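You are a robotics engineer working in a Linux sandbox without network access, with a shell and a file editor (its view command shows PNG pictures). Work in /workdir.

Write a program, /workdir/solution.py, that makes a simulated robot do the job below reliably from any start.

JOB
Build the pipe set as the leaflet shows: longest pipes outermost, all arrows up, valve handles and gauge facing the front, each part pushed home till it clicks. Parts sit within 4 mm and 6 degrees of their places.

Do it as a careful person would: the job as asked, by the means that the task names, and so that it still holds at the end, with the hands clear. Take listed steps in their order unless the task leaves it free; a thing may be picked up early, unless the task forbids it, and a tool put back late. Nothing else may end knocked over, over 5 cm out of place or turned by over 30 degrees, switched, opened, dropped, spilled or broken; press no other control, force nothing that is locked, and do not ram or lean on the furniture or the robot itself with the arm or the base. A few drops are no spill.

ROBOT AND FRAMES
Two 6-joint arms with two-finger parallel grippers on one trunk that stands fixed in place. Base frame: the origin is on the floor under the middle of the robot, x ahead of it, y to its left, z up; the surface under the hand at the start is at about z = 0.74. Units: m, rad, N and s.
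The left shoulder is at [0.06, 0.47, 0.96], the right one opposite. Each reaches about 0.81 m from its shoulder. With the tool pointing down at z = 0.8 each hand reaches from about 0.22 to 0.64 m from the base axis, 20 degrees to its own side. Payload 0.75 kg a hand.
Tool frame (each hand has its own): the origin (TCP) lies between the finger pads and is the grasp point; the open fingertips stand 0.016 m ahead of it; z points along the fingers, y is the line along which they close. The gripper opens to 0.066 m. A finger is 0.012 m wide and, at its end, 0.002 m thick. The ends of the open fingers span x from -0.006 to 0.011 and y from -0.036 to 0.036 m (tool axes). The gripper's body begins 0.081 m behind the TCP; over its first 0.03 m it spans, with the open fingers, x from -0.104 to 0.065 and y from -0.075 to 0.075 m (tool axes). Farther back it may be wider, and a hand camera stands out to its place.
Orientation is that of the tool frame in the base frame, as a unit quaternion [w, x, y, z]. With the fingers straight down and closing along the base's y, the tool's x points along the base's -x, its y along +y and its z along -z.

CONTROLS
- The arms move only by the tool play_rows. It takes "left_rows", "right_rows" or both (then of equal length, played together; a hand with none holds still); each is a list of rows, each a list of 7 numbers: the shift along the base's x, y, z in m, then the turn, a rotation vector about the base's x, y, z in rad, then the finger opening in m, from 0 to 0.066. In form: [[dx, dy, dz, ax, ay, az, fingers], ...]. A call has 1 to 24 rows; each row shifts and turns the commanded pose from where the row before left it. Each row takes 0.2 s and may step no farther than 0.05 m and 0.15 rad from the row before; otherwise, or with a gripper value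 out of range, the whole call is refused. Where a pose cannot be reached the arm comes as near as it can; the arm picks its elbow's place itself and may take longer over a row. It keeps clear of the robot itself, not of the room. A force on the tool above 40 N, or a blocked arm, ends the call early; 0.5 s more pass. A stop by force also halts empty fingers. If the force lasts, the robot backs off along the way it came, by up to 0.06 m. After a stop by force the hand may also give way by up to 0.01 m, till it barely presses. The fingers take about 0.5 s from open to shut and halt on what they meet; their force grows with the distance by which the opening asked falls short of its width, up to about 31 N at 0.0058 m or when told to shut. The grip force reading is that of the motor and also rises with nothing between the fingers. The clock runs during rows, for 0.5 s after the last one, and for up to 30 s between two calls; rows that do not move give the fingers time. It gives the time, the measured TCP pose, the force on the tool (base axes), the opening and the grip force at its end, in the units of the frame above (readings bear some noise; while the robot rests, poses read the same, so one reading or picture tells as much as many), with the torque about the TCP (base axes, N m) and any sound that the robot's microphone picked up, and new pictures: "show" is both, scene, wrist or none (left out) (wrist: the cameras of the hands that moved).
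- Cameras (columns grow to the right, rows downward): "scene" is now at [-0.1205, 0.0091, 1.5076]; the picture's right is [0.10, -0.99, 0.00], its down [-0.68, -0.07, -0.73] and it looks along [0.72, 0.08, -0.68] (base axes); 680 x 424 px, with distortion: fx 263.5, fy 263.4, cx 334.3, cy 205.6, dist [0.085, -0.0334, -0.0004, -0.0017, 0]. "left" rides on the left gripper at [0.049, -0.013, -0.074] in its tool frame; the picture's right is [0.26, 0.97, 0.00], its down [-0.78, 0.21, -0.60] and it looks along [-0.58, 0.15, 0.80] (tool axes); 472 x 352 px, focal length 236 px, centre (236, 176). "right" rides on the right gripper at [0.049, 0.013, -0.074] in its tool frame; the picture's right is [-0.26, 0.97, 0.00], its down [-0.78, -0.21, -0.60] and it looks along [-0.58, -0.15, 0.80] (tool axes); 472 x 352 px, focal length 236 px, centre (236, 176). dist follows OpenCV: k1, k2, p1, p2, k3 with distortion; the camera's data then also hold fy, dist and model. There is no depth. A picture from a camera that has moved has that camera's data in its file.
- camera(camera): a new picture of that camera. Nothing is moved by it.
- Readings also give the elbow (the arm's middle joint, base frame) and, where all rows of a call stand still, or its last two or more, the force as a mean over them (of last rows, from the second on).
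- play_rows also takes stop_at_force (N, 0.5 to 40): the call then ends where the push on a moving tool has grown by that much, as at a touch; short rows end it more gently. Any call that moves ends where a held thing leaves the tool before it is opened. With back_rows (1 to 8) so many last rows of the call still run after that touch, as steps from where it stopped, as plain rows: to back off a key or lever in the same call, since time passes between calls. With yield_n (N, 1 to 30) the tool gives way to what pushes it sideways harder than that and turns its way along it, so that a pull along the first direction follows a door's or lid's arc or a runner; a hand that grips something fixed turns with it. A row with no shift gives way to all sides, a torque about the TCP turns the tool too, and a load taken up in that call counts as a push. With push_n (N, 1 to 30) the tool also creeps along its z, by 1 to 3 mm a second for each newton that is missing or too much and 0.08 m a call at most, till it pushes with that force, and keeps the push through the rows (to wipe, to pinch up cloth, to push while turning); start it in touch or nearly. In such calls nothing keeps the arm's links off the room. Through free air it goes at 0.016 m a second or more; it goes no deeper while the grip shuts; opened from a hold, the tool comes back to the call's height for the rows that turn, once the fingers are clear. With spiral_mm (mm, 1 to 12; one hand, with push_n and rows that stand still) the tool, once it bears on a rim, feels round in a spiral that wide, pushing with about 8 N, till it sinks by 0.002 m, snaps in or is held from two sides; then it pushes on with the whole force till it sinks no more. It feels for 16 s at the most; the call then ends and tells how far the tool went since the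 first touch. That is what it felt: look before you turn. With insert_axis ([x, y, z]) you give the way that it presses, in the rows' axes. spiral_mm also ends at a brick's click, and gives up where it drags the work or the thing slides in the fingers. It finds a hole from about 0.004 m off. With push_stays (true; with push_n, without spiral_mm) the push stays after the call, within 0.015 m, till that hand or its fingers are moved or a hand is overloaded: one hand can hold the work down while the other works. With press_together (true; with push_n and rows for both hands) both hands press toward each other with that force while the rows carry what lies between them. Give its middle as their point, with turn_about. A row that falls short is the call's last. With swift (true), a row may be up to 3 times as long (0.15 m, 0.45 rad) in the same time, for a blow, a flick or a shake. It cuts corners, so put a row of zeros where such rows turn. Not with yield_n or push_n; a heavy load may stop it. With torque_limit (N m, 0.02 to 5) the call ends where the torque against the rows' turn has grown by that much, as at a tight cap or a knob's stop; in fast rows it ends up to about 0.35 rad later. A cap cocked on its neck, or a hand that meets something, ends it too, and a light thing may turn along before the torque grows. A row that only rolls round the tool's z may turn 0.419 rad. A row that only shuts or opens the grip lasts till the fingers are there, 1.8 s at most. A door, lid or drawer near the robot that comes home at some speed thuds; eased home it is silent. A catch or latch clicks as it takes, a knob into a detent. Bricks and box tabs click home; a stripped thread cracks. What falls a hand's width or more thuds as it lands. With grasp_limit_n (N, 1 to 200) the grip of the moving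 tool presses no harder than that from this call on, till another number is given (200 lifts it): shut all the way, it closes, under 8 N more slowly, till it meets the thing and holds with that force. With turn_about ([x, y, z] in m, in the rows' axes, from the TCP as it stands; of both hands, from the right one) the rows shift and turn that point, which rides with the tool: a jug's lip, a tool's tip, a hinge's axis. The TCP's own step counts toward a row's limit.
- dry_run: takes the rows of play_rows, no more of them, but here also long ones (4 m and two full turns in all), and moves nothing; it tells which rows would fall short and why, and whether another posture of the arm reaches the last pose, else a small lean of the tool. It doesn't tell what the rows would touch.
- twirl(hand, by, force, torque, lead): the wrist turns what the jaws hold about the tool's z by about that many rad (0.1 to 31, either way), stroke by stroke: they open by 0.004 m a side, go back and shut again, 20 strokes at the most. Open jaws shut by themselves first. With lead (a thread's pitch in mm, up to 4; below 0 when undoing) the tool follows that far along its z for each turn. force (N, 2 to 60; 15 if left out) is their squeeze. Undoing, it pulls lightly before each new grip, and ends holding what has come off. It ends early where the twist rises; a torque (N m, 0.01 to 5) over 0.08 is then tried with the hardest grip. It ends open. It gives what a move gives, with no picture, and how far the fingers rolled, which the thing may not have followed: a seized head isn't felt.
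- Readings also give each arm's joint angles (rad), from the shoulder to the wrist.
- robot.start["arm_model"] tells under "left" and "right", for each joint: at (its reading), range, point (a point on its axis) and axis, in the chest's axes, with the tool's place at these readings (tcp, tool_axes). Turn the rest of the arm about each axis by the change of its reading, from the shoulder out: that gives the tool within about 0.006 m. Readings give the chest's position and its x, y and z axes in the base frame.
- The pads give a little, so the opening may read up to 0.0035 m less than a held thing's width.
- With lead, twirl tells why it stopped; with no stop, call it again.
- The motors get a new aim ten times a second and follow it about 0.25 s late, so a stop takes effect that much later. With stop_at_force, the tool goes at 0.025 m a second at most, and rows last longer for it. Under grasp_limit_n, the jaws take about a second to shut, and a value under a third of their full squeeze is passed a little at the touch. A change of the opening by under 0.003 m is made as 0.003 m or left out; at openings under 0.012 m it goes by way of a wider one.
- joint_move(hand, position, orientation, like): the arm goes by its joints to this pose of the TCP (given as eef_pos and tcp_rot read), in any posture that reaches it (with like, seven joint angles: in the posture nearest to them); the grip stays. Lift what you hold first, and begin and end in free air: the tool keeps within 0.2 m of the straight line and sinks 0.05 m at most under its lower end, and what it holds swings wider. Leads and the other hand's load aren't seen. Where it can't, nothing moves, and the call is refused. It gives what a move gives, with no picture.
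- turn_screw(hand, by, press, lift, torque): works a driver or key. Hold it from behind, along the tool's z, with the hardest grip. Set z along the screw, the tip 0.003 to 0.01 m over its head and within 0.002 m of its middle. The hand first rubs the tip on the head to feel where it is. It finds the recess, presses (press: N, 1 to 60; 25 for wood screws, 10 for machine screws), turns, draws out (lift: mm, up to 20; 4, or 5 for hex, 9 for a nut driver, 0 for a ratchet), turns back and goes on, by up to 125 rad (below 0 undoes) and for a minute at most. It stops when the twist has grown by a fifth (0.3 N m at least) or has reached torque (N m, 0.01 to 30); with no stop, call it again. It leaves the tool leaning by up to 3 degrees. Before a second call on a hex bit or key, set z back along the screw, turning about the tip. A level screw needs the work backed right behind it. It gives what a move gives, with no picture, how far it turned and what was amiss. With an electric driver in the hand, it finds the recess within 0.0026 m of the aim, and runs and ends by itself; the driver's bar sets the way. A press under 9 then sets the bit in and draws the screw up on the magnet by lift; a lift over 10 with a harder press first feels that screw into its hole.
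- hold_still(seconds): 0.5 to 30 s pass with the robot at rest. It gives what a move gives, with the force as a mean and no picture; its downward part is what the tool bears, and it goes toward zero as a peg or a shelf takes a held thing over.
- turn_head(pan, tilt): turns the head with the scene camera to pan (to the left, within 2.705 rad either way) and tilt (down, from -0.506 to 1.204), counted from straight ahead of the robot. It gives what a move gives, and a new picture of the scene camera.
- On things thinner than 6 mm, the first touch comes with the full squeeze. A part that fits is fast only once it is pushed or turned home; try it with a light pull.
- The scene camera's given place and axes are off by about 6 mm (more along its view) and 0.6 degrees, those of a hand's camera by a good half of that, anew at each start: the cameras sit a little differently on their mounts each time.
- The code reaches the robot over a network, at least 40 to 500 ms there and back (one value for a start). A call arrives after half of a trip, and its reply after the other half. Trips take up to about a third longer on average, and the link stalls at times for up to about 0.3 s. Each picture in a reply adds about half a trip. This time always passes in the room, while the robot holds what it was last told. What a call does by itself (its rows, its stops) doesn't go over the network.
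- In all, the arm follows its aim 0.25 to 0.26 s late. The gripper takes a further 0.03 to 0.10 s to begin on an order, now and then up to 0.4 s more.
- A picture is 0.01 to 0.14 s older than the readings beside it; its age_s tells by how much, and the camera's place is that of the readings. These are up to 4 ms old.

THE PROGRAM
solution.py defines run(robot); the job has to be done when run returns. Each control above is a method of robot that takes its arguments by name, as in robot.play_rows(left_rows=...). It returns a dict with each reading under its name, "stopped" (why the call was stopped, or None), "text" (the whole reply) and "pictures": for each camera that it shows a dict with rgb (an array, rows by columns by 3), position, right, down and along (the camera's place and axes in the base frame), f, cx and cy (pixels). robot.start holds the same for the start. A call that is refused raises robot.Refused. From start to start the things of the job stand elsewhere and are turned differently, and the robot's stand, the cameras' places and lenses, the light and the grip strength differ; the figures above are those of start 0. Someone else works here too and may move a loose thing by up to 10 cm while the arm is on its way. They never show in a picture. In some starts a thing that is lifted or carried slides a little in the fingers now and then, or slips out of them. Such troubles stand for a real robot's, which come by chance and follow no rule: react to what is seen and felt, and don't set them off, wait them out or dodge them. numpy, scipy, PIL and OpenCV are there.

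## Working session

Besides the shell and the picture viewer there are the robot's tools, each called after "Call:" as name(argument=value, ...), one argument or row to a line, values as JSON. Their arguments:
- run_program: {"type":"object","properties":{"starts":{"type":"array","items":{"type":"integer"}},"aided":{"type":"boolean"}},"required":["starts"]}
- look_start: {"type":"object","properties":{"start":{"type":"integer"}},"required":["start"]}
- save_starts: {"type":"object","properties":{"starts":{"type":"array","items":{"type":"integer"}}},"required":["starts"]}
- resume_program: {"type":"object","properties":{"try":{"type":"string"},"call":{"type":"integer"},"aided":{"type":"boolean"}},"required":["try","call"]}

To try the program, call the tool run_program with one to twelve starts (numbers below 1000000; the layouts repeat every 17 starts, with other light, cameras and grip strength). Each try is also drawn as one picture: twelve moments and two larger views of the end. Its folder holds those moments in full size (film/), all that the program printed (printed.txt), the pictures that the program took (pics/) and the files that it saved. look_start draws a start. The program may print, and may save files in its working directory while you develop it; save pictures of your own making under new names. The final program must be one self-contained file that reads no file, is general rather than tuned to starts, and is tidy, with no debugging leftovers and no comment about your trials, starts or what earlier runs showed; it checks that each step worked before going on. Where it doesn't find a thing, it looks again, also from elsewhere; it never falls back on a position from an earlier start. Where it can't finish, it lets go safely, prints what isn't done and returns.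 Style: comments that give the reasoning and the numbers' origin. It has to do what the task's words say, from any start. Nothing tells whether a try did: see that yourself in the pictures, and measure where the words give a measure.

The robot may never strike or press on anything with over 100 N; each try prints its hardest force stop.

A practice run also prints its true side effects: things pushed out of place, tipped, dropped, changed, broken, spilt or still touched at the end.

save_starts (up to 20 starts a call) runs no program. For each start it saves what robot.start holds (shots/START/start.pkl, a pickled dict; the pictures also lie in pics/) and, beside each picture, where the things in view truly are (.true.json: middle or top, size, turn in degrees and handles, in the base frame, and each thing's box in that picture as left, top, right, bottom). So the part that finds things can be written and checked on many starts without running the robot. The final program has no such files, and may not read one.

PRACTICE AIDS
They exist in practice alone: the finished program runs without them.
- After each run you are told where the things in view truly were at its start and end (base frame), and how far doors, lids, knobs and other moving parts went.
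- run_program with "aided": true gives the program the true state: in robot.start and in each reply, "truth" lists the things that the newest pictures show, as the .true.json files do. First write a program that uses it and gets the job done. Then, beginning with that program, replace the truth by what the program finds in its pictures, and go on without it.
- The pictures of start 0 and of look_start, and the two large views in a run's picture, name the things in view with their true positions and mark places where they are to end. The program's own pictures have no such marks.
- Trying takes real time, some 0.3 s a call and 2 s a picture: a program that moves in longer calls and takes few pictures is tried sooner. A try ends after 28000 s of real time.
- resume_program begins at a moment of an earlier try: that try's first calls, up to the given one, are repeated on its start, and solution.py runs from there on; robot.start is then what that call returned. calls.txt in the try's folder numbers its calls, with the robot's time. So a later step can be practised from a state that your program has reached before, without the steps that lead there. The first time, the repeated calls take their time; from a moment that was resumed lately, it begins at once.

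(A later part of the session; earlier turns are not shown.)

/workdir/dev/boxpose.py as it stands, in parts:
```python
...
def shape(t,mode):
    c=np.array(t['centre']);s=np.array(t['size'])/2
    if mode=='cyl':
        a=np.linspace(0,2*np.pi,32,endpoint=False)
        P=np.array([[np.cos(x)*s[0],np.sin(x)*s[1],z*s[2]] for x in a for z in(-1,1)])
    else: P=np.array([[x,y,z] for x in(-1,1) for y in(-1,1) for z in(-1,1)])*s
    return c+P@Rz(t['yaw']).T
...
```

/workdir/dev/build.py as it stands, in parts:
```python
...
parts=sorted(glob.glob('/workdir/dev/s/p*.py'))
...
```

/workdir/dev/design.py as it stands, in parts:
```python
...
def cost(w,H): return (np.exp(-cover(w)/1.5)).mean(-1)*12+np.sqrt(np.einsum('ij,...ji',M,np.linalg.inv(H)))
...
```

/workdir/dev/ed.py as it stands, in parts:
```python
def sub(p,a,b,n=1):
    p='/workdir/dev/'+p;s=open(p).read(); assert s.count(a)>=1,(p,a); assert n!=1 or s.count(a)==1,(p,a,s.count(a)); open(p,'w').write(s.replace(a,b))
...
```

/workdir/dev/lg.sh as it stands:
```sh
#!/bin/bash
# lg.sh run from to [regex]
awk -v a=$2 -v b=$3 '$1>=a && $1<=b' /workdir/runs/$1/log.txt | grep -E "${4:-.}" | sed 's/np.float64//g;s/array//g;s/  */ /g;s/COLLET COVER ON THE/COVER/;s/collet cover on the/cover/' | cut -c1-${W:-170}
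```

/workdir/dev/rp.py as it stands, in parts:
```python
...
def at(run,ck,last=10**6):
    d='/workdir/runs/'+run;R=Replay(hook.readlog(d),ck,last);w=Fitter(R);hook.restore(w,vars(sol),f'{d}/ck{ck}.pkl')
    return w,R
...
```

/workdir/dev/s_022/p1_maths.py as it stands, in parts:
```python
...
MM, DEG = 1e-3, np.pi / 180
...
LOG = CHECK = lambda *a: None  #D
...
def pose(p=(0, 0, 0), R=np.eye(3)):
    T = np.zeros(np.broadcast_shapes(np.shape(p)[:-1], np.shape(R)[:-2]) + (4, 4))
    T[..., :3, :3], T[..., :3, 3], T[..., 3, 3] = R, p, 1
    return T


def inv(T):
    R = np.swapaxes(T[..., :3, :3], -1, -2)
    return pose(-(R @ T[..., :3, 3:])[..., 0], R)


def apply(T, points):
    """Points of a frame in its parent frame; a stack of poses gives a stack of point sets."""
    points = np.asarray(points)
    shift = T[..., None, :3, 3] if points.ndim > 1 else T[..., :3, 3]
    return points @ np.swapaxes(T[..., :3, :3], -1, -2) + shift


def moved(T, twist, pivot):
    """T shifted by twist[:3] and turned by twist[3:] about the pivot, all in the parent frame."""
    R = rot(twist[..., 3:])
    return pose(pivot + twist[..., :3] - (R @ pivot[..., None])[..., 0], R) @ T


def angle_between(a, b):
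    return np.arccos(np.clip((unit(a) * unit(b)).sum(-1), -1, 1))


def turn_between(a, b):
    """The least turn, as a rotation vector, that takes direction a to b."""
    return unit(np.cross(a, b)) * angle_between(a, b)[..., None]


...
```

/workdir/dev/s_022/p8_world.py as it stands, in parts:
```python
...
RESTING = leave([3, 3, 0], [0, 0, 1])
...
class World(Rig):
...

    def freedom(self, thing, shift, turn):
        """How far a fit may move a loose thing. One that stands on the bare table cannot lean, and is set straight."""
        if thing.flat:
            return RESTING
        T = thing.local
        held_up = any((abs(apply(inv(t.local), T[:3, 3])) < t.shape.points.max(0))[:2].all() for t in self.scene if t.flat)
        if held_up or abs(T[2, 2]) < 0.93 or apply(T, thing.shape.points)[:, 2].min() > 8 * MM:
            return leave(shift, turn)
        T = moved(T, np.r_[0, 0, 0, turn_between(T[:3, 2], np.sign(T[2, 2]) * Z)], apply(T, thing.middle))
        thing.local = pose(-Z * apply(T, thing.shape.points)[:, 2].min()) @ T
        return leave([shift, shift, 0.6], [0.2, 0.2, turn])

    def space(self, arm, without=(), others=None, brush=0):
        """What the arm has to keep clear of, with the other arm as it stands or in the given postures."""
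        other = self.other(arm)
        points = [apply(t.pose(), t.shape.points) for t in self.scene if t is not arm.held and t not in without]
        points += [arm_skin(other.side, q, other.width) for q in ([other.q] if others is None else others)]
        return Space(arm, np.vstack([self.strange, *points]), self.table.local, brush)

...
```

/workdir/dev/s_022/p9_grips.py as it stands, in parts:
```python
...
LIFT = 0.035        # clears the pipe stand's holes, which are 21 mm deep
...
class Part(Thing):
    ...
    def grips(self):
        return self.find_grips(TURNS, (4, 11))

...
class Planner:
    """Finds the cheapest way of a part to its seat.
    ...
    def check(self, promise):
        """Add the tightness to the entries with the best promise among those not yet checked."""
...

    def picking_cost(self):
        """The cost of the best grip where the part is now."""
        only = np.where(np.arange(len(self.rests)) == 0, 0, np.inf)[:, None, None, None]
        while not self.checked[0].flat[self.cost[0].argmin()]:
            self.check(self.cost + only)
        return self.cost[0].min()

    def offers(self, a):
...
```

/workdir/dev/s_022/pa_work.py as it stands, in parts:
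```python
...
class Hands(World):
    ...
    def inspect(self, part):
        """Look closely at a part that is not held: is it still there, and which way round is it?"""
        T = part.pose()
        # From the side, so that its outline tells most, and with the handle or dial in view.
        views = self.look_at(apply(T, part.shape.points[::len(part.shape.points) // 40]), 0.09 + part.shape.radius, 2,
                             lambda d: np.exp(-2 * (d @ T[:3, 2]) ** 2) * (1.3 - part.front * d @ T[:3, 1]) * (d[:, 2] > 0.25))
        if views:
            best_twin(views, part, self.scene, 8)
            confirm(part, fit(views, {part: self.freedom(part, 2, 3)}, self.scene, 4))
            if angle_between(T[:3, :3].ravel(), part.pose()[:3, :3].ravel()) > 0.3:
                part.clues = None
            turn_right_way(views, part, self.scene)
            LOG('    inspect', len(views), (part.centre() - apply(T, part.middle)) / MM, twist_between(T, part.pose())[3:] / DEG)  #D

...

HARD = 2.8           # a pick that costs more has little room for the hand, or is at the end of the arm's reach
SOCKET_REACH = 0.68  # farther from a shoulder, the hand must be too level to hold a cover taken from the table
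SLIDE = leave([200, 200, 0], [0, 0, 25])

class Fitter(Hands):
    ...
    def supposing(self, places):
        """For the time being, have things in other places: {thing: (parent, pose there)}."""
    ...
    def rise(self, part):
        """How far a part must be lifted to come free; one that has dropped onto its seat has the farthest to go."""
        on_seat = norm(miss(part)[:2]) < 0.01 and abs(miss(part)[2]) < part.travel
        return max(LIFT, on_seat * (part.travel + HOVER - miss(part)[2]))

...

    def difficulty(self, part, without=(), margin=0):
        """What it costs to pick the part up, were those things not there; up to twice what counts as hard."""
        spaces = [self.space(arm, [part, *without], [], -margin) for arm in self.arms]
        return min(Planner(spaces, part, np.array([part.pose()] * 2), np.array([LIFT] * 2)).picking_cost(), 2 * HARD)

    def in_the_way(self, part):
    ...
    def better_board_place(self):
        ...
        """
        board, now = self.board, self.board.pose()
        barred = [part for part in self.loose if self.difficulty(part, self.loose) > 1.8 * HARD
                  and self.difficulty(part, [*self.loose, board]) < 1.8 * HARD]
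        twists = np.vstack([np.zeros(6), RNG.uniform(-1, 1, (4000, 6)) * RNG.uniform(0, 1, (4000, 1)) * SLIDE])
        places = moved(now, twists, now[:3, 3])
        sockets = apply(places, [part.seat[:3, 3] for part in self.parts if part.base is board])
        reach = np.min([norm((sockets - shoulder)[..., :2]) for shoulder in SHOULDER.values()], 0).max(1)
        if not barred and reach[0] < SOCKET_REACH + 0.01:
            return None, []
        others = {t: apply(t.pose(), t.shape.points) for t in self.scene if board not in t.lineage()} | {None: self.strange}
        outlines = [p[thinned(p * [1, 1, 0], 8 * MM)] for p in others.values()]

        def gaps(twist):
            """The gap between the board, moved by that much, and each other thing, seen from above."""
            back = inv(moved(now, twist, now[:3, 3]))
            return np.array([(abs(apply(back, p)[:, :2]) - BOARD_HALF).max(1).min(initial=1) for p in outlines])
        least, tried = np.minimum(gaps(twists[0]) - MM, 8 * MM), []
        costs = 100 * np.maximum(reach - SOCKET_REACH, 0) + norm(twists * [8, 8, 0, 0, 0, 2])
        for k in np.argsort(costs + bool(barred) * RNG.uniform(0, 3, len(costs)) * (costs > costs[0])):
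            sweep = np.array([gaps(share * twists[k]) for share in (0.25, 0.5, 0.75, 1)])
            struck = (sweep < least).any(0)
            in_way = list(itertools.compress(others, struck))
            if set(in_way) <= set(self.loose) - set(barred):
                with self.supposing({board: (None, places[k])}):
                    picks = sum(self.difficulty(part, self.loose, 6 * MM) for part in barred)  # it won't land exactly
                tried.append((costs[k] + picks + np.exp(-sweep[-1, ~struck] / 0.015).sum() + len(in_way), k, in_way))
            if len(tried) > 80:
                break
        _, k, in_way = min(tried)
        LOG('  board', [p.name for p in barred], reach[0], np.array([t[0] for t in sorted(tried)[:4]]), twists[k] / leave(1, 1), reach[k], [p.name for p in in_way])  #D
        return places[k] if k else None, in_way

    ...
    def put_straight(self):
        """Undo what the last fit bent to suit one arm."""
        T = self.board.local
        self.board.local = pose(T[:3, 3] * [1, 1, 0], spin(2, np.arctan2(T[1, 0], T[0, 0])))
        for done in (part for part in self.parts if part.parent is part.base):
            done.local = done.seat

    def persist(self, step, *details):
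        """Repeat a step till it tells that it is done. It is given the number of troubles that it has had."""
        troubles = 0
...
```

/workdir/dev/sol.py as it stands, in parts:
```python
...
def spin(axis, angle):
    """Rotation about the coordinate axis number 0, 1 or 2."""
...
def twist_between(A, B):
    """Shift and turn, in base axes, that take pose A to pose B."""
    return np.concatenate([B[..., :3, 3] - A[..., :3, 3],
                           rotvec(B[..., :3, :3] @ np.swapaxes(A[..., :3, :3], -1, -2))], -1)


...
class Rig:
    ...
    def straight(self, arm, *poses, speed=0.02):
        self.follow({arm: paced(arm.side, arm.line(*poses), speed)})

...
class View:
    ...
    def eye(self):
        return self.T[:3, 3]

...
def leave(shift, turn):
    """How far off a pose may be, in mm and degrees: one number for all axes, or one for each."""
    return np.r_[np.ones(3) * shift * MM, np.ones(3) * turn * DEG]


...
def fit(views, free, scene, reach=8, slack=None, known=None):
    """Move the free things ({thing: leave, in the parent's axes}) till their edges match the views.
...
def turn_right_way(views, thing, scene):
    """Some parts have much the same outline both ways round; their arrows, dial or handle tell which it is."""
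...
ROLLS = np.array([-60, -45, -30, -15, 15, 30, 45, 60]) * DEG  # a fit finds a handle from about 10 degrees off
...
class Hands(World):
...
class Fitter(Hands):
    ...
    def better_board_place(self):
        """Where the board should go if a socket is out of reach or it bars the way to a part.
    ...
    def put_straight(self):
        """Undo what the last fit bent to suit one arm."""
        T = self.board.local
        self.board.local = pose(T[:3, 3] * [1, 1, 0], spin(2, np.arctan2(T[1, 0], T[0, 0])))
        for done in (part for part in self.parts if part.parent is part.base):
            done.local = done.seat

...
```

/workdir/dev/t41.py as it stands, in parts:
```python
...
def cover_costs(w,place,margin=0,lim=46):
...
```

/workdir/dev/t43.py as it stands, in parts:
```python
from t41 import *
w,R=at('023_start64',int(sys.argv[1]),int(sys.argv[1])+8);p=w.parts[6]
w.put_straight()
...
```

```bash
cd /workdir/dev; cat ed.py; cat > /tmp/e1.py <<'E'
from ed import sub, cut
sub('s/p8_world.py','''    def freedom(self, thing, shift, turn):
        """How far a fit may move a loose thing. One that stands on the bare table cannot lean, and is set straight."""
        if thing.flat:
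            return RESTING
        T = thing.local
        held_up = any((abs(apply(inv(t.local), T[:3, 3])) < t.shape.points.max(0))[:2].all() for t in self.scene if t.flat)
        if held_up or abs(T[2, 2]) < 0.93 or apply(T, thing.shape.points)[:, 2].min() > 8 * MM:
            return leave(shift, turn)
        T = moved(T, np.r_[0, 0, 0, turn_between(T[:3, 2], np.sign(T[2, 2]) * Z)], apply(T, thing.middle))
        thing.local = pose(-Z * apply(T, thing.shape.points)[:, 2].min()) @ T
        return leave([shift, shift, 0.6], [0.2, 0.2, turn])
''','''    def stand_straight(self, thing):
        """A loose thing that stands on the bare table cannot lean or sink in, whatever a fit says. Tells whether it is one."""
        T = thing.local
        held_up = any((abs(apply(inv(t.local), T[:3, 3])) < t.shape.points.max(0))[:2].all() for t in self.scene if t.flat)
        if held_up or abs(T[2, 2]) < 0.93 or apply(T, thing.shape.points)[:, 2].min() > 8 * MM:
            return False
        T = moved(T, np.r_[0, 0, 0, turn_between(T[:3, 2], np.sign(T[2, 2]) * Z)], apply(T, thing.middle))
        thing.local = pose(-Z * apply(T, thing.shape.points)[:, 2].min()) @ T
        return True

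    def freedom(self, thing, shift, turn):
        """How far a fit may move a loose thing."""
        if thing.flat:
            return RESTING
        return leave([shift, shift, 0.6], [0.2, 0.2, turn]) if self.stand_straight(thing) else leave(shift, turn)
''')
sub('s/pa_work.py','''            turn_right_way(views, part, self.scene)
            LOG('    inspect\'''','''            turn_right_way(views, part, self.scene)
            self.stand_straight(part)
            LOG('    inspect\'''')
sub('s/pa_work.py','''        for done in (part for part in self.parts if part.parent is part.base):
            done.local = done.seat
''','''        for done in (part for part in self.parts if part.parent is part.base):
            done.local = done.seat
        for part in self.loose:
            self.stand_straight(part)
''')
sub('s/p9_grips.py','''    def picking_cost(self):
        """The cost of the best grip where the part is now."""
        only = np.where(np.arange(len(self.rests)) == 0, 0, np.inf)[:, None, None, None]
        while not self.checked[0].flat[self.cost[0].argmin()]:
            self.check(self.cost + only)
        return self.cost[0].min()
''','''    def picking_cost(self, lean=np.pi):
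        """The cost of the best grip where the part is now, with fingers that are at most so far from pointing down."""
        only = np.full(self.cost.shape, np.inf)
        only[0, :, angle_between((self.rests[0] @ self.grips.T)[..., :3, 2], -Z) <= lean] = 0
        while np.isfinite(best := (self.cost + only).min()) and not self.checked.flat[(self.cost + only).argmin()]:
            self.check(self.cost + only)
        return best
''')
sub('s/pa_work.py','''    def difficulty(self, part, without=(), margin=0):
        """What it costs to pick the part up, were those things not there; up to twice what counts as hard."""
        spaces = [self.space(arm, [part, *without], [], -margin) for arm in self.arms]
        return min(Planner(spaces, part, np.array([part.pose()] * 2), np.array([LIFT] * 2)).picking_cost(), 2 * HARD)
''','''    def difficulty(self, part, without=(), margin=0, lean=np.pi):
        """What it costs to pick the part up, were those things not there; up to twice what counts as hard."""
        spaces = [self.space(arm, [part, *without], [], -margin) for arm in self.arms]
        return min(Planner(spaces, part, np.array([part.pose()] * 2), np.full(2, self.rise(part))).picking_cost(lean), 2 * HARD)

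    def covers_difficulty(self):
        """What it costs to put the covers on the long pipes, which of all steps needs the board nearest."""
        with self.supposing({part: (part.base, part.seat) for part in self.parts[:8]}):
            return max(self.difficulty(cover, self.loose, lean=COVER_LEAN) for cover in self.parts[6:8])
''')
sub('s/pa_work.py','''SOCKET_REACH = 0.68  # farther from a shoulder, the hand must be too level to hold a cover taken from the table
''','''COVER_LEAN = 46 * DEG  # fingers that are more level cannot take a cover from the table
SOCKET_REACH = 0.67    # about as far from a shoulder as such fingers get
''')
sub('s/pa_work.py','HARD = 2.8           #','HARD = 2.8             #')
sub('s/pa_work.py','''        if not barred and reach[0] < SOCKET_REACH + 0.01:''','''        if not barred and reach[0] < SOCKET_REACH + 0.02 and self.covers_difficulty() < 0.7 * HARD:''')
sub('s/pa_work.py','''                    picks = sum(self.difficulty(part, self.loose, 6 * MM) for part in barred)  # it won't land exactly
''','''                    picks = sum(self.difficulty(part, self.loose, 6 * MM) for part in barred)  # it won't land exactly
                    picks += self.covers_difficulty()
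''')
E
python3 /tmp/e1.py 2>&1 || PYTHONPATH=. python3 /tmp/e1.py; grep -n "def angle_between" -A4 s/p1_maths.py; python3 build.py; cat t15.py | head -30
```

```text
def sub(p,a,b,n=1):
    p='/workdir/dev/'+p;s=open(p).read(); assert s.count(a)>=1,(p,a); assert n!=1 or s.count(a)==1,(p,a,s.count(a)); open(p,'w').write(s.replace(a,b))
def cut(p,a,b,new):
    """Replace from the start of a up to the start of b (None: the end)."""
    p='/workdir/dev/'+p;s=open(p).read();i=s.index(a);j=s.index(b,i+1) if b else len(s);open(p,'w').write(s[:i]+new+s[j:])
Traceback (most recent call last):
  File "/tmp/e1.py", line 1, in <module>
    from ed import sub, cut
ModuleNotFoundError: No module named 'ed'
92:def angle_between(a, b):
93-    return np.arccos(np.clip((unit(a) * unit(b)).sum(-1), -1, 1))
94-
95-
96-def turn_between(a, b):
2494 lines
from t8 import *
def loadw(k,S=None):
    S=S or make();w,V=world(k,S);P,w.table.local,w.strange,E=pickle.load(open(f'/workdir/dev/cache/found{k}.pkl','rb'))
    for a,e in zip(w.arms,E): a.errors=e
    for v in V: v.place()
    for s,p in zip(S,P):
        if p is not None: s.attach(w.table,p)
    return w,V,S
def zoom(v,t,scene,n=300,r=None):
    d=norm(v.eye-t.centre(v));r=(r or max(t.shape.radius*1.3,.022))/d*v.f;k=n/2/r;u0=v.project(t.centre(v))
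    M=np.array([[-k,0,n/2+k*u0[0]],[0,-k,n/2+k*u0[1]]]);im=cv2.warpAffine(v.rgb,M,(n,n),flags=cv2.INTER_CUBIC)
    for x in outline(v,[t],scene,1.5)[1]@M[:,:2].T+M[:,2]: cv2.circle(im,tuple(np.round(x).astype(int)),1,(255,0,255),-1)
    return im
if __name__=='__main__':
  ims=[]
  for k,c in ((14,[.267,.384,.749]),(10,[.582,.33,.747]),(7,[.57,.414,.749])):
    w,V,S=loadw(k);t=S[17];ev=Evidence(V,w.table,w.scene);ks=ev.best_views(np.array(c))
    _,T,_=ev.guesses(t,(WHITE,GREY),[(np.array(c),ks)])[0];t.attach(w.table,T);near=[V[j] for j in ks]
    best_twin(near,t,w.scene);print([round(support(fit([v],{t:leave(.01,.01)},w.scene,4)[t]),2) for v in near],support(fit(V,{t:leave(2,2)},w.scene,4)[t]),support(fit(near,{t:leave(2,2)},w.scene,4)[t]))
    ims+=[zoom(v,t,w.scene) for v in near[:6]]
  sheet(ims,'/workdir/v/a.png',6,1)
```

```bash
cd /workdir/dev; cat > /tmp/e1.py <<'E'
from ed import sub, cut
sub('s/p9_grips.py','''        while np.isfinite(best := (self.cost + only).min()) and not self.checked.flat[(self.cost + only).argmin()]:
            self.check(self.cost + only)
        return best
''','''        while not (self.checked | np.isinf(only)).flat[(self.cost + only).argmin()]:
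            self.check(self.cost + only)
        return (self.cost + only).min()
''')
E
PYTHONPATH=. python3 /tmp/e1.py; python3 build.py; (timeout 560 python3 t16.py 13 9 > /tmp/o1.txt 2>&1 &) ; cat > t44.py <<'E'
from t41 import *
sol.LOG=lambda *a:print(*[round(x,2) if isinstance(x,float) else x for x in a])
w,R=at('023_start64',25);w.put_straight()
for k in range(3):
    t=time.process_time();g,iw=w.better_board_place();print(time.process_time()-t)
    print(cover_costs(w,g),cover_costs(w,g,3*MM))
E
timeout 500 python3 t44.py; sleep 60; cat /tmp/o1.txt | cut -c1-230
```

```text
2494 lines
  board [] 0.83 [2.99 2.99 3.12 3.15] [-168.74 -106.86   -0.     -0.      0.     -2.63] 0.63 []
32.134127770000006
[1.01 0.99 1.26 1.01] [1.62 1.59 1.89 1.61]
  board [] 0.83 [3.   3.05 3.07 3.16] [-152.53 -118.16    0.     -0.     -0.     -5.54] 0.63 []
25.539776381000003
[1.01 0.99 1.29 1.  ] [1.63 1.6  1.93 1.61]
  board [] 0.83 [2.99 3.03 3.14 3.15] [-147.46 -112.52    0.      0.     -0.     -7.37] 0.64 []
26.85149775900001
[1.02 0.99 1.31 1.  ] [1.64 1.6  1.95 1.6 ]
start 13
[(272, 24), (237, 24), (325, 24), (324, 24), (96, 24), (96, 24), (96, 24), (96, 24), (2431, 1), (2431, 1), (131, 24), (1360, 1), (237, 24), (271, 24), (235, 24), (2874, 1)] 7.74555077
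  board [] 0.83 [3.1 3.1 3.2 3.2] [-160.8 -111.5    0.     0.    -0.    -3.8] 0.63 []
  room 41
  aped copper pipe 4s  | 10.1 l pick th15 lw0.40 rm4 h15 | 7.5 l set_down th15 lw0.34 rm4 | 2.7 r pick th45 lw0.38 rm3 h13 | 0.6 r seat th45 lw0.56 rm10
  aped copper pipe 4s  | 10.3 l pick th30 lw0.26 rm4 h14 | 7.3 l set_down th30 lw0.37 rm4 | 2.7 r pick th45 lw0.36 rm3 h13 | 0.6 r seat th45 lw0.67 rm10
  cpu 85
start 9
```

```bash
cd /workdir/dev; W=230 ./lg.sh 023_start62 440 560 | grep -v "support\|push \|heard" | cut -c1-230 | head -60; cat t28.py
```

```text
 440 1203s measure (([-1. , -0.3, 0.1, 0. , -0.3, -0. ]), 0.67) (([-0.2, -0.1, 0. , 0.1, -0.3, -0. ]), 0.47) (([-0.3, 0.8, 0.9, -0.1, 0.2, 0.4]), 0.7)
 440 1203s check [-0.8 -0.3 0.1 0. -0.3 -0. ]
 447 1226s way round gauge [5. 1.] 
 447 1226s inspect 2 [ 2.2 -0.9 -1.2] [ 2.2 5.7 -3.1]
 447 1226s GAUGE pick right 10.57 pitch 16 at [ 1.7 6.5 39.8] q [ 0.3 0.4 2.2 -0.5 0.7 2.4]
 449 1236s refit [-2. 0.4 -0.8] [-1.2 -0.6 2.9] [65. 43. 58. 57. 60. 52. 60. 26. 16. 36. 64. 36. 54. 40. 23.] [127. 175.]
 452 1243s at [ 0.4 -0.2 0.4 0.2 -0.2 -0.1] [-5.7 -0.6 3. ]
 453 1244s width 20.9 22.0 32.6
 455 1248s refit [-0.2 -0.1 -0.9] [-8.3 0.8 2.4] [71. 44. 48. 13. 44. 70. 33. 3. 5. 17. 50. 6. 13. 7. -2.] [127. 160.]
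 455 1248s GAUGE take_over left 7.56 pitch 24 at [-6.8 -1. 85.8] q [-1.1 0.4 1.5 -0.4 0.9 1.6]
 458 1260s refit [ 0.2 -0. 0.2] [-0.2 0.2 0.2] [ 49. 33. 36. 28. 14. 23. 37. -18. -15. -14. 18. 8. -0. 1. -14.] [104. 157.]
 460 1267s refit [0.7 1.8 2.2] [0.2 1.3 0.2] [ 44. 35. 28. 38. 4. 29. 39. -37. -29. -20. -15. -4. -12. -32. -25.] [ 90. 131.]
 462 1272s at [ 1. 0.6 -0.2 0.1 -0.1 -0.5] [0.3 0.4 3.4]
 463 1273s width 23.0 25.0 33.3
 467 1279s refit [ 2.9 -0.4 -6.2] [ 0.5 11.4 -0.1] [ 47. 36. 39. 50. -21. 28. 24. -25. -29. -24. 13. -22. -8. -8. -24.] [126. 205.]
 467 1279s GAUGE take_over right 5.54 pitch 63 at [ 0. 0. 20.] q [ 1. 0.7 1.5 1.6 0.9 -1.3]
 471 1293s refit [ 0.1 0.2 -0.7] [-0. 1.9 0.9] [ 65. -14. 53. 54. -30. 58. 47. -31. -35. -21. -14. 8. 0. -11. -37.] [137. 204.]
 473 1300s refit [ 0.1 -7.8 -2.4] [-9.1 -1. 5.3] [ 31. 10. 15. -5. -15. 46. 7. -38. -46. -39. 9. -23. -27. -35. -20.] [150. 287.]
 476 1306s at [-0.6 -0.6 -0.7 0. -0.1 0.1] [ 0.3 -0.3 -4.1]
 477 1308s width 28.1 29.4 32.8
 481 1314s refit [0.6 0.6 1. ] [-0.8 2.3 -1.1] [ 54. -1. 55. 52. -35. -2. 31. -5. -3. -6. -7. 43. -13. -17. 2.] [153. 268.]
 481 1314s GAUGE seat right 0.38 pitch 62 at [-0.6 0.3 21. ] q [ 0.4 0.7 1.5 1.3 1. -2. ]
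 484 1327s watch 0.93
 486 1333s refit [ 0. -1.2 0.1] [ 5.2 -0.6 4.5] [ 54. -11. 36. 24. 48. 35. 34. -7. -24. -18. 31. 39. -22. -29. -7.] [154. 285.]
 486 1333s measure (([-0. , 0.1, 0.1, -0.5, 0.6, -0.5]), 0.58) (([ 0.1, 0.2, -0.1, 0.1, 0.2, 0. ]), 0.73) (([0.2, 0.3, 0.2, 0.1, 0. , 0. ]), 0.65)
 486 1333s refit [-0. 0.1 -0. ] [-0.3 0.1 -0.3] [101. -11. 92. 84. 87. 97. 86. 21. 17. 28. 60. 98. 12. 5. 19.] [244. 409.]
 486 1333s way round gauge [18.4 2.1] 
 486 1333s miss [ 0. -0.4 40.3 -1.6 -0.5 -5.6]
 488 1338s measure (([ 0.1, 0.2, -0.1, -0.3, 0.4, -0.2]), 0.54) (([ 0.2, 0.2, 0.2, 0.3, 0.2, -0. ]), 0.76) (([-0.1, 0.5, 0.1, 0. , 0.1, -0.1]), 0.67)
 488 1338s miss [-0.1 -0.6 29.8 -0.3 -0.8 0.5]
 489 1341s down 18 [ 0.4 -0.4 17.6 -0.2 -0.1 0.3] [-0.5 -0.9 3. ]
 490 1343s down 5 [ 0.8 0.2 3.8 -0.1 -0.1 -0.1] [-2.6 -1.2 2.4]
 491 1345s down 0 [ 0.1 -0.1 1.3 -0.2 0.1 -0.1] [-2.6 -1.8 3.3]
 500 1359s measure (([ 0.2, -0.3, -0.1, 0.3, -0. , 2.7]), 0.57) (([-0.4, 0.1, 0.8, 0.3, -0.2, 0. ]), 0.76) (([-0.4, -1.1, 0.6, -0.2, 0.2, -0.1]), 0.63)
 500 1359s check [ 0.2 0. -0.1 0.3 -0. 2.7]
 500 1359s TROUBLE the gauge did not click
 508 1385s search 0 3 []
 508 1385s found []
 514 1405s way round gauge [20.7 2.1] 
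 514 1405s inspect 2 [0.2 0.1 0. ] [-0.1 0.9 0. ]
 514 1405s GAUGE pick right 1.38 pitch 15 at [ 0. -1. 70.] q [ 0.6 0.8 0.8 0.2 1.5 -1.2]
 517 1416s refit [-0.4 -0.8 0.9] [ 0.3 -0.8 -1.2] [ 46. 35. 20. 44. 44. 44. 43. -28. -22. -22. -18. -18. -26. -25. -24.] [ 88. 119.]
 519 1421s at [-0.4 0.6 -0.4 -0. 0.1 0.2] [0.1 0.2 3.1]
 520 1423s width 23.4 25.0 33.1
 522 1426s refit [-0.8 -0.4 0.4] [ 0.6 -0.5 0.9] [ 69. -4. 60. 19. 30. 44. 43. 16. 5. -15. 3. 6. 1. 0. -0.] [126. 161.]
 522 1426s GAUGE seat right 0.65 pitch 14 at [ 0.8 -1.3 70.2] q [ 0.6 0.7 0.8 0.2 1.5 -1. ]
 523 1430s watch 0.87
 525 1436s refit [ 0.1 0.2 -0.1] [-0. 0.2 -0.4] [ 68. -9. 56. 22. 2. 62. 33. 3. 1. -13. 12. 28. 5. -1. -4.] [126. 166.]
 525 1436s measure (([-0.1, -0. , 0.1, -0.2, 0.2, -0.2]), 0.68) (([0.1, 0.3, 0.2, 0.1, 0.2, 0. ]), 0.64) (([-0.1, 0.1, 1. , 0. , 0. , 0.2]), 0.79)
 525 1436s refit [-0. -0. 0.] [-0. 0. 0.] [120. 117. 117. 2. 47. 121. 23. 40. 45. 19. 56. 97. 28. 38. 27.] [246. 344.]
 525 1436s way round gauge [20.7 2.1] 
 525 1436s miss [-0.3 0.1 38.3 -0.2 -0.7 0.4]
 527 1441s measure (([-0.1, -0.1, 0.2, 0.1, 0.1, 0.3]), 0.69) (([-0. , 0.2, 0.2, 0.2, 0. , -0. ]), 0.71) (([-0.5, -0. , -0.4, -0. , 0. , -0. ]), 0.81)
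 527 1441s miss [-1.2 -1. 29.4 -0.5 -0.2 -0.4]
 529 1446s measure (([-0. , 0. , 0. , 0. , 0. , 0.1]), 0.72) (([-0. , 0. , 0.1, 0.1, 0.1, -0. ]), 0.71) (([ 0. , -0.1, -0.1, -0. , -0. , 0. ]), 0.81)
 529 1446s miss [-0.9 -1. 29.5 -0.4 -0.1 -0.1]
 531 1450s measure (([-0. , -0. , -0. , 0.1, -0. , -0.2]), 0.69) (([ 0. , 0. , 0. , -0.1, 0. , 0. ]), 0.66) (([-0. , 0.2, 0.1, 0. , -0. , 0. ]), 0.8)
 531 1450s miss [-0.1 -0.2 30. 0.1 0.1 0. ]
 532 1452s down 18 [ 0.6 -0.4 19.2 0. 0. 0. ] [ 0. 1.1 -6.2]
 533 1454s down 5 [ 0.2 0.2 7.3 -0.1 0.2 0.1] [1. 2. 3.3]
"""t28.py [runs-glob] : offline line_up on recorded pictures, against the truth. env ONLY=regex, PIC=run:call"""
from rp import *
import re,glob,multiprocessing as mp
np.set_printoptions(precision=1)
TN=['red taped copper pipe','blue taped copper pipe','long copper pipe','long plastic pipe','red collet cover','blue collet cover','red collet cover','blue collet cover','red service valve','blue service valve','check valve','push-on gauge','red taped plastic pipe','blue taped plastic pipe','grey blanking plug','test link']
def seats(run):
    out=[];cur=None
    for l in open(f'/workdir/runs/{run}/log.txt'):
        m=re.match(r'\s*(\d+)\s+\d+s (.*)',l)
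        if not m: continue
        n,t=int(m[1]),m[2]
        if re.match(r'[A-Z ]+ seat ',t): cur=dict(ck=n,miss=[],name=t.split('  ')[0].lower(),end='',check=None);out.append(cur)
        elif re.match(r'[A-Z ]+ (pick|take_over|set_down) ',t): cur=None
        elif cur is not None and re.match(r'\s+miss',t): cur['miss'].append(n)
        elif cur is not None and re.match(r'\s+check',t): cur['check']=n
        elif cur is not None and 'TROUBLE' in t: cur['end']=t.split()[-1];cur=None
    return [c for c in out if c['miss']]
def tr(L,n,name,near):
    for k in range(n,0,-1):
        c=[t for t in L[k][3].get('truth') or [] if name in t['name'] or name=='test link' and 'link' in t['name']]
        if c:
            t=min(c,key=lambda t:norm(np.array(t['centre'])-near))
            return t,k==n
PIC=[(x.split(':')[0],int(x.split(':')[1])) for x in os.environ.get('PIC','').split(',') if x];IM={}
def crop(v,scene,wanted,part,S=int(os.environ.get('S',500))):
    c=apply(part.pose(v),part.middle*[1,1,.7]);r=1.2*part.shape.radius*v.f/norm(c-v.eye);u0=v.project(c);k=S/2/r
    M=np.array([[k,0,S/2-k*u0[0]],[0,k,S/2-k*u0[1]]]);im=cv2.warpAffine(v.rgb,M,(S,S),flags=cv2.INTER_CUBIC)
    P,u,n,a,b,o=outline(v,wanted,scene,3)
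    if len(P):
        off,su=edges_near(v,u,n,a,b,4);sh=su*np.exp(-.5*(off/.7)**2);sh=sh.sum(1)/(sh.sum(1)+.06)
        for x,s,c in zip(u@M[:,:2].T+M[:,2],sh,a!=b): cv2.circle(im,tuple(np.round(x).astype(int)),1,((0,255,0) if s>.5 else (255,0,255)) if c else (255,255,0),-1)
    return im[::-1,::-1]
def job(run):
    L=hook.readlog('/workdir/runs/'+run);out=[]
    for c in seats(run):
        if PIC and not any((run[-2:],n) in PIC for n in c['miss']+[c['check']]): continue
        if not re.search(os.environ.get('ONLY',''),c['name']) or 'link' in c['name']: continue
        while not os.path.exists(f'/workdir/runs/{run}/ck{c["ck"]}.pkl'): c['ck']-=1
        R=Replay(L,c['ck'],10**6);w=Fitter(R);hook.restore(w,vars(sol),f'/workdir/runs/{run}/ck{c["ck"]}.pkl')
        if not any(a.held for a in w.arms): continue
        arm=[a for a in w.arms if a.held][0];part=arm.held;i=w.parts.index(part);todo=list(c['miss']);VS=[];rows=[]
        if not part.front:
            w.note(R.L[todo[0]][3]);T=part.base.pose()@part.seat;d=inv(part.pose())@T;a=np.arctan2(d[1,0],d[0,0]);part.local=part.local@pose(R=spin(2,a))
        def pictures(*arms):
            if not todo: raise Done
            R.n=todo.pop(0);r=R.L[R.n][3];w.note(r);VS[:]=[View(r['pictures'][a.side],a,w.other(a)) for a in arms];return list(VS)
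        def log(*a):
            if os.environ.get('V'): print(R.n,*[round(x,2) if isinstance(x,float) else x for x in a])
            if a[0].strip()=='miss':
                t,fresh=tr(R.L,R.n,TN[i],part.centre());b,_=tr(R.L,R.n,'riser board',0)
                base=part.base;yaw=b['yaw']*DEG
                if base is w.board: tb=np.array(b['centre'])+spin(2,yaw)@part.seat[:3,3];eb=apply(base.pose(),part.seat[:3,3])
                else: tb=np.array(tr(R.L,R.n,TN[w.parts.index(base)],base.centre())[0]['centre']);eb=base.centre() if not base.front else base.centre()
                e=((part.centre()-eb)-(np.array(t['centre'])-tb))/MM
                if base is w.board: e[2]=0
                T=part.pose();B=w.board.pose();tilt=np.arccos(abs(T[2,2]))/DEG
                dy=((np.arctan2(T[1,0],T[0,0])-np.arctan2(B[1,0],B[0,0]))/DEG-(t['yaw']-b['yaw'])+180)%360-180 if part.front else 0
                if (run[-2:],R.n) in PIC:
                    print(run,R.n,e,'tilt est',round(tilt,1),'true',t['tilt'],'dyaw',round(dy,1));IM[run,R.n]=[crop(v,w.scene,[part,base],part) for v in VS]
                rows.append((R.n,e,tilt-t['tilt'],dy,fresh))
        w.pictures=pictures;w.straight=lambda *a,**k:None;sol.LOG=log;w.relax=lambda *a:None
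        arms=[arm]+[a for a in w.arms if a is not arm and a.side in R.L[todo[0]][3]['pictures']]
        sol.ALL=1
        try:
            w.line_up(arms,part)
            while todo: w.measure(pictures(*arms),part,IN_HAND,1.5);log('miss')
        except Done: pass
        except Trouble as e: rows.append((R.n,np.full(3,9.9),0,0,1));print(run,c['ck'],e)
        out.append((run,c['ck'],i,c['end'],len(arms),rows))
    return out
if __name__=='__main__':
    runs=sorted(os.path.basename(p) for g in sys.argv[1].split(',') for p in glob.glob('/workdir/runs/'+g))
    if PIC:
        for r in runs:
            if r[-2:] in [p[0] for p in PIC]: job(r)
        sheet(sum(IM.values(),[]),'/workdir/v/a.png',int(os.environ.get('C',4)));sys.exit()
    res=sum(mp.Pool(2).map(job,runs,1),[]) if len(runs)>1 else job(runs[0])
    pickle.dump(res,open('cache/t28.pkl','wb'))
    for i in sorted({r[2] for r in res}):
        E=np.array([np.r_[r[5][-1][1],r[5][-1][2:4]] for r in res if r[2]==i]);lat=norm(E[:,:2])
        print(f'{i:2d} {TN[i][:22]:22s} n {len(E):2d} lat med {np.median(lat):.1f} max {lat.max():.1f} >2: {(lat>2).sum()}  z {E[:,2].mean():.1f}±{E[:,2].std():.1f} tilt {E[:,3].mean():.1f}±{E[:,3].std():.1f} yaw {E[:,4].mean():.1f}±{E[:,4].std():.1f} max {abs(E[:,4]).max():.1f}')
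    E=np.array([np.r_[x[1],x[2:4]] for r in res for x in r[5][1:]]);print('ALL lat rms %.2f tilt rms %.2f'%(np.sqrt(np.mean(np.minimum(norm(E[:,:2]),5)**2)),np.sqrt(np.mean(E[:,3]**2))))
    for r in res*('Q' not in os.environ):
        n,e,t,dy,f=r[5][-1]
        if norm(e[:2])>2.2 or abs(dy)>2.5 or abs(t)>2.5: print(r[0][-2:],r[1],n,TN[r[2]],r[3],'cams',r[4],e,'tilt %.1f yaw %.1f'%(t,dy))
```

```bash
cd /workdir/dev; cat /tmp/o1.txt | tail -6 | cut -c1-200; PIC=62:486,62:488 S=520 C=2 python3 t28.py '023_start62'
```

```text
  aped copper pipe 4s  | 10.3 l pick th30 lw0.26 rm4 h14 | 7.3 l set_down th30 lw0.37 rm4 | 2.7 r pick th45 lw0.36 rm3 h13 | 0.6 r seat th45 lw0.67 rm10
  cpu 85
start 9
  board [] 0.76 [2.3 2.4 2.5 2.6] [-107.     7.6   -0.    -0.     0.    -9.7] 0.66 []
  room 45
  ong plastic pipe 3s  | 10.8 l pick th45 lw0.29 rm3 h13 | 7.8 l set_down th45 lw0.50 rm3 | 3.4 r pick th45 lw0.16 rm3 h13 | 0.8 r seat th45 lw0.30 rm10
023_start62 486 [-0.   0.5  0. ] tilt est 1.7 true 2 dyaw -7.6
023_start62 488 [ 0.2 -0.4 -0.4] tilt est 0.7 true 0 dyaw -7.5
```

View /workdir/v/a.png

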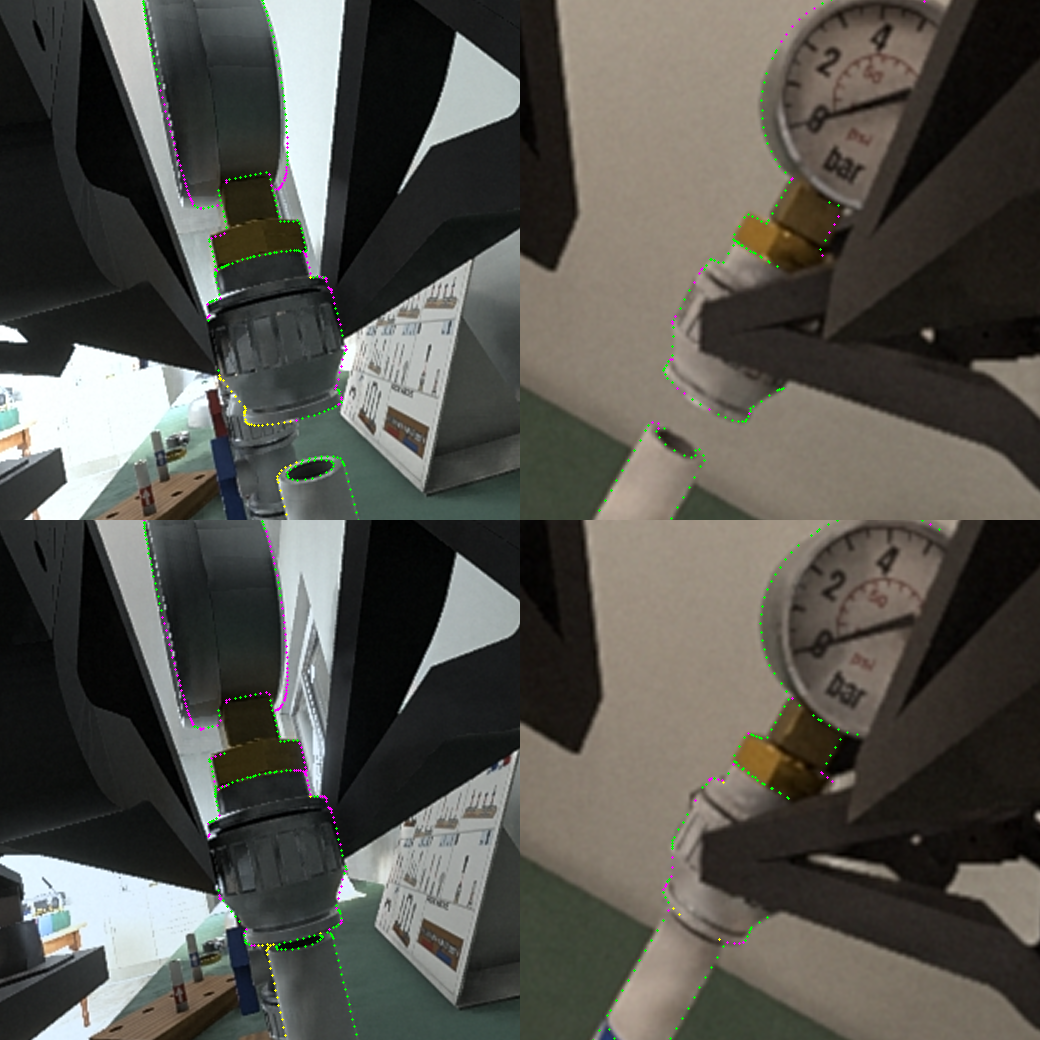

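```bash
cd /workdir/dev; cat /tmp/o1.txt | tail -3 | cut -c1-200; cat > t45.py <<'E'
import t28,sys,os
from t28 import *
MODE=os.environ.get('M','a')
def refit(self,views,part,freedom):
    tried,before=[],part.local
    offsets=2.4*np.diag(freedom)[freedom>=leave(2,4)]
    rolls={'a':ROLLS,'b':ROLLS,'c':np.r_[ROLLS,-7*DEG,7*DEG],'d':np.r_[ROLLS,-7*DEG,7*DEG]}[MODE]
    starts=[(before,0),*((moved(before,o,np.zeros(3)),4) for o in (*offsets,*-offsets))]
    starts+=[(before@pose(R=spin(2,r)),20) for r in rolls if part.wings]
    for start,h in starts:
        part.local=start
        tallies=fit(views,{part:freedom},self.scene,10,slack=dict.fromkeys(views,0))
        found,due=tallies[part]
        if h==20 and MODE!='a':
            roll=abs(twist_between(np.eye(4),inv(before)@part.local)[5])
            h=4+16*min(roll/(15*DEG if MODE!='d' else 25*DEG),1)
        tried.append((found-.35*due-h,part.local,tallies))
    _,part.local,tallies=max(tried,key=lambda t:t[0])
    return tallies
sol.Hands.refit=refit
if __name__=='__main__':
    runs=sorted(os.path.basename(p) for g in sys.argv[1].split(',') for p in glob.glob('/workdir/runs/'+g))
    res=sum(mp.Pool(2).map(job,runs,1),[])
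    for i in (8,9,11):
        print(MODE,i,' '.join('%s:%.1f'%(r[0][-2:],r[5][-1][3]) for r in res if r[2]==i))
    E=np.array([r[5][-1][3] for r in res]);print(MODE,'rms',np.sqrt(np.mean(np.minimum(abs(E),8)**2)),'>3:',(abs(E)>3).sum(),'n',len(E))
E
for m in a b; do time M=$m ONLY='gauge|service' timeout 280 python3 t45.py '023_*,020_*,019_*' 2>&1 | tail -8; done
```

```text
  room 45
  ong plastic pipe 3s  | 10.8 l pick th45 lw0.29 rm3 h13 | 7.8 l set_down th45 lw0.50 rm3 | 3.4 r pick th45 lw0.16 rm3 h13 | 0.8 r seat th45 lw0.30 rm10
  cpu 102
020_start35 434 the blue service valve is held another way than planned
a 8 19:-0.5 20:-0.3 24:1.1 25:-1.3 26:-1.1 27:-0.7 28:-0.6 29:-0.3 29:-1.1 29:-0.6 29:0.2 30:-0.2 31:-0.9 33:-0.1 34:-0.1 35:0.8 37:0.1 38:-0.1 39:-0.1 40:0.0 53:-0.4 54:0.3 55:1.3 56:-0.9 57:0.9 58:1.3 59:-0.2 60:-0.2 61:0.1 62:0.3 63:0.8
a 9 19:-0.9 20:-0.2 24:0.9 25:0.7 26:0.7 26:0.2 26:0.7 26:-0.8 27:-0.2 28:0.6 29:-0.2 30:0.0 31:0.4 33:1.7 34:-1.2 35:0.0 37:0.4 37:-0.4 38:4.5 39:0.7 40:-1.7 53:-1.2 54:0.1 55:0.1 56:0.1 57:-0.6 58:0.2 59:-0.0 60:1.0 61:-1.7 62:-0.3 63:-0.8
a 11 19:-1.7 20:-2.3 24:-0.3 24:-0.5 24:-0.3 25:-1.8 26:-1.1 27:-2.3 28:-1.3 29:-0.5 30:-2.8 31:-0.7 33:-1.0 34:-1.5 35:-0.6 37:-1.0 38:0.8 39:-2.0 40:-1.4 53:-2.1 54:-2.0 55:-0.8 56:-1.4 57:-2.0 58:-2.2 59:-1.9 60:-1.1 61:-2.0 62:-7.5 62:-2.0 63:-1.7 63:-2.2 63:-3.0 63:-1.3 63:-3.8
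a rms 1.4826906116218852 >3: 3 n 98
real	4m39.187s
user	9m6.915s
sys	0m4.096s

real	4m40.049s
user	0m0.549s
sys	0m0.109s
```

```bash
cd /workdir/dev; grep -n "def gauge_solids" -A14 s/p2_shapes.py; W=230 ./lg.sh 023_start63 430 620 | grep -v "support\|push \|heard\|refit\|measure" | cut -c1-170 | head -90
```

```text
233:def gauge_solids():
234-    corners = 12 * spin(2, np.arange(6) * np.pi / 3)[..., 0]
235-    case = [(-13, -11.5, 23.6, 24.6, WHITE), (-11.5, -4, 24.6, 24.6, WHITE), (-4, 9.7, 23.5, 23.5, WHITE),
236-            (9.7, 11, 23.5, 22, WHITE)]
237-    return [socket((0, 0, 0), Z, 34.2), Hull([*(corners + 34.2 * Z), *(corners + 41.2 * Z)], YELLOW),
238-            box((-6.1, 6.1), (-6.1, 6.1), (41.2, 54), YELLOW), Lathe(case, (0, 0, 77), Y)]
239-
240-
241-def plug_solids():
242-    return [Lathe([(0, 30, PIPE_RADIUS, PIPE_RADIUS, GREY), (30, 48, 9.4, 9.4, GREY)])]
243-
244-
245-def bridge_solids():
246-    solids = [rod((-7, 0, BEND), (7, 0, BEND), PIPE_RADIUS, COPPER)]
247-    for side, colour in ((-1, RED), (1, BLUE)):
 436 1227s check [-0.5 0.9 -0.7 0.4 0.4 0. ]
 444 1256s way round gauge [19.9 10. ] 
 444 1256s inspect 2 [ 1. -1. 0.3] [-0. 0. -2.7]
 444 1256s GAUGE pick right 1.11 pitch 15 at [ 0. -1. 70.] q [-0.1 0.2 2.2 0.4 0.7 -1.7]
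 449 1272s at [ 0.4 -0.4 -0.6 -0.1 0.1 -0.1] [0.9 0.3 3.2]
 450 1273s width 23.4 25.0 28.8
 452 1276s GAUGE seat right 0.62 pitch 15 at [-0.4 -1.9 71. ] q [ 0.6 0.8 0.7 0.2 1.5 -1. ]
 453 1283s watch 0.87
 455 1290s way round gauge [19.8 10. ] 
 455 1290s miss [-0.5 6.1 35.9 2.7 -0. 0.3]
 455 1290s TROUBLE the right arm cannot reach along that line
 464 1316s search 0 3 []
 464 1316s found []
 464 1316s GAUGE set_down right 6.07 pitch 14 at [-0.5 -1.4 76.6] q [ 1. 0.5 1.7 0.3 1. -1.6]
 469 1334s set down [-0.4 0.2 0.2 -0.2 -0. -0. ] [-1.6 -2.2 6.2]
 477 1355s way round gauge [19.7 10. ] 
 477 1355s inspect 2 [-0. -0.7 -0.4] [ 0.6 -0.7 0.7]
 477 1355s GAUGE pick right 1.24 pitch 15 at [ 0. -1. 70.] q [ 1. 0.5 1.7 0.3 0.9 -1.6]
 481 1367s at [ 0.8 -0.3 -0.8 -0. 0.1 0.2] [1. 0.5 2.8]
 482 1369s width 23.4 25.0 29.2
 484 1372s GAUGE set_down right 5.86 pitch 15 at [-1.4 -1.8 70.3] q [ 1. 0.6 1.5 0.2 1.2 -2.3]
 488 1384s set down [-0.9 0.1 -0.2 -0.3 -0.3 -0.2] [0.1 1.2 7.3]
 495 1400s way round gauge [20.1 10. ] 
 495 1400s inspect 2 [ 0.7 -0.3 -0.3] [ 0.4 -0.2 3.1]
 495 1400s GAUGE pick right 1.92 pitch 15 at [ 1.8 -1. 76.8] q [ 1. 0.6 1.5 0.2 1.2 -2.3]
 500 1414s at [-0.4 -0.3 -0.1 -0.1 -0.1 -0.1] [0.1 1.4 2.5]
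 501 1416s width 23.4 25.0 29.4
 503 1419s GAUGE set_down right 6.04 pitch 15 at [ 1.4 -1.6 76.1] q [ 1. 0.6 1.5 0.2 1.2 -2.3]
 507 1429s set down [ 0.4 0.8 -0.4 -0.1 0.2 0.1] [-1.3 -1.5 6.6]
 514 1448s way round gauge [19.9 10. ] 
 514 1448s inspect 2 [ 0. -2.3 -0.3] [ 0.7 -0.2 2.5]
 514 1448s GAUGE pick right 1.11 pitch 15 at [ 0. -1. 70.] q [ 1. 0.6 1.5 0.2 1.2 -2.3]
 518 1459s at [ 0.2 -0.8 -0.6 0.1 0.1 -0. ] [0.7 0.9 3.3]
 519 1460s width 23.4 25.0 29.2
 521 1464s GAUGE seat right 0.71 pitch 14 at [-1.2 -1.8 70. ] q [ 0.6 0.8 0.7 0.2 1.5 -1. ]
 522 1470s watch 0.87
 524 1477s way round gauge [19.8 10. ] 
 524 1477s miss [-4.4 0.1 41.2 -0.1 -0.9 -0. ]
 526 1483s miss [-0.3 1.5 29.1 0.4 -0.3 0.3]
 528 1487s miss [-0.3 2. 31.8 0.1 0.2 -0.4]
 530 1491s miss [-1.3 1.8 27.8 1.3 0.9 -0.2]
 530 1491s TROUBLE the right arm cannot reach along that line
 538 1513s search 0 3 []
 538 1513s found []
 538 1513s GAUGE set_down right 5.46 pitch 14 at [-0.9 -1.8 74.2] q [ 1. 0.5 1.7 0.3 0.9 -1.6]
 543 1531s set down [ 0.2 -0.8 0.2 -0.1 0. 0.4] [-1.1 -1.2 7.9]
 551 1552s way round gauge [19.1 3.5] 
 551 1552s inspect 2 [ 0.2 -0.1 0.2] [ 0.5 -0.5 1.9]
 551 1552s GAUGE pick right 1.84 pitch 15 at [ 1.8 -1. 76.8] q [ 1. 0.5 1.7 0.3 0.9 -1.6]
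 555 1564s at [-0.2 -0.4 -0.3 0.2 -0. 0. ] [0.4 0.5 3. ]
 556 1565s width 23.4 25.0 29.0
 558 1568s GAUGE seat right 0.73 pitch 15 at [ 1. -1.7 76.2] q [ 0.6 0.8 0.7 0.2 1.5 -1. ]
 559 1574s watch 0.93
 561 1581s way round gauge [19.2 3.5] 
 561 1581s miss [ 1.2 3.7 40.3 0.2 -0.5 -0.6]
 563 1586s miss [-0.5 1. 29.3 -0.3 -0.3 -0.4]
 565 1591s miss [-1.6 0.4 31.5 0.3 0.6 -0.1]
 567 1595s miss [ 0.2 1.9 32.1 0.2 -0. -0.6]
 569 1599s miss [-1.8 1.7 32.5 0.2 0.3 0. ]
 570 1602s down 18 [-0.7 1.4 25.4 0.8 0.4 0. ] [15.4 9.6 6.3]
 571 1608s wiggled [-0.5 0.9 25.3 0. -0.1 -0.1] [-12.1 -9.4 -6.5]
 572 1609s down 18 [-1.3 1. 26. 0.8 0.4 0.3] [17.5 11. 6.7]
 572 1609s TROUBLE the gauge caught on the rim
 581 1634s search 0 3 []
 581 1634s found []
 581 1634s GAUGE set_down right 5.68 pitch 15 at [ 1. -1.8 76.6] q [ 1. 0.6 1.5 0.2 1.2 -2.3]
 587 1654s set down [ 0.1 -0.4 -0.2 -0.1 -0.1 -0.2] [3. 3.3 9. ]
 594 1670s way round gauge [18.9 3.5] 
 594 1670s inspect 2 [ 0.9 -0.3 -0.2] [ 0.3 -0.2 1.4]
 594 1670s GAUGE pick right 1.52 pitch 15 at [ 0. -1. 70.] q [ 1. 0.6 1.5 0.2 1.2 -2.3]
 600 1686s at [ 0.3 0.5 -0.4 -0. -0.2 -0.2] [0.7 0.5 2.6]
 601 1687s width 23.4 25.0 29.0
 603 1690s GAUGE seat right 1.36 pitch 15 at [-0.9 -1.8 70. ] q [ 0.6 0.8 0.7 0.2 1.5 -1. ]
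 604 1697s watch 0.9
 606 1703s way round gauge [18.9 3.5] 
 606 1703s miss [-1.4 2.7 40.6 -0.1 -0.4 0.1]
 608 1709s miss [-3.3 2.2 26.6 0.4 1.2 -0.2]
 610 1713s miss [-2. 1.4 31.5 0.3 0.1 -0.3]
 612 1718s miss [-1.7 3.7 35.4 0.7 0.3 0. ]
 614 1721s miss [-2.1 4.1 34.8 0.4 0.2 0.7]
 615 1724s down 18 [-3. 4.5 26.5 1.2 0.8 0.3] [6. 3. 0.]
 616 1730s wiggled [-5.9 4.8 29.1 0.9 0.5 0.3] [14.3 8.8 1.3]
 617 1732s down 18 [-4.3 4.3 26.5 1.3 0.8 0.4] [19.1 13.9 4.9]
 617 1732s TROUBLE the gauge caught on the rim
```

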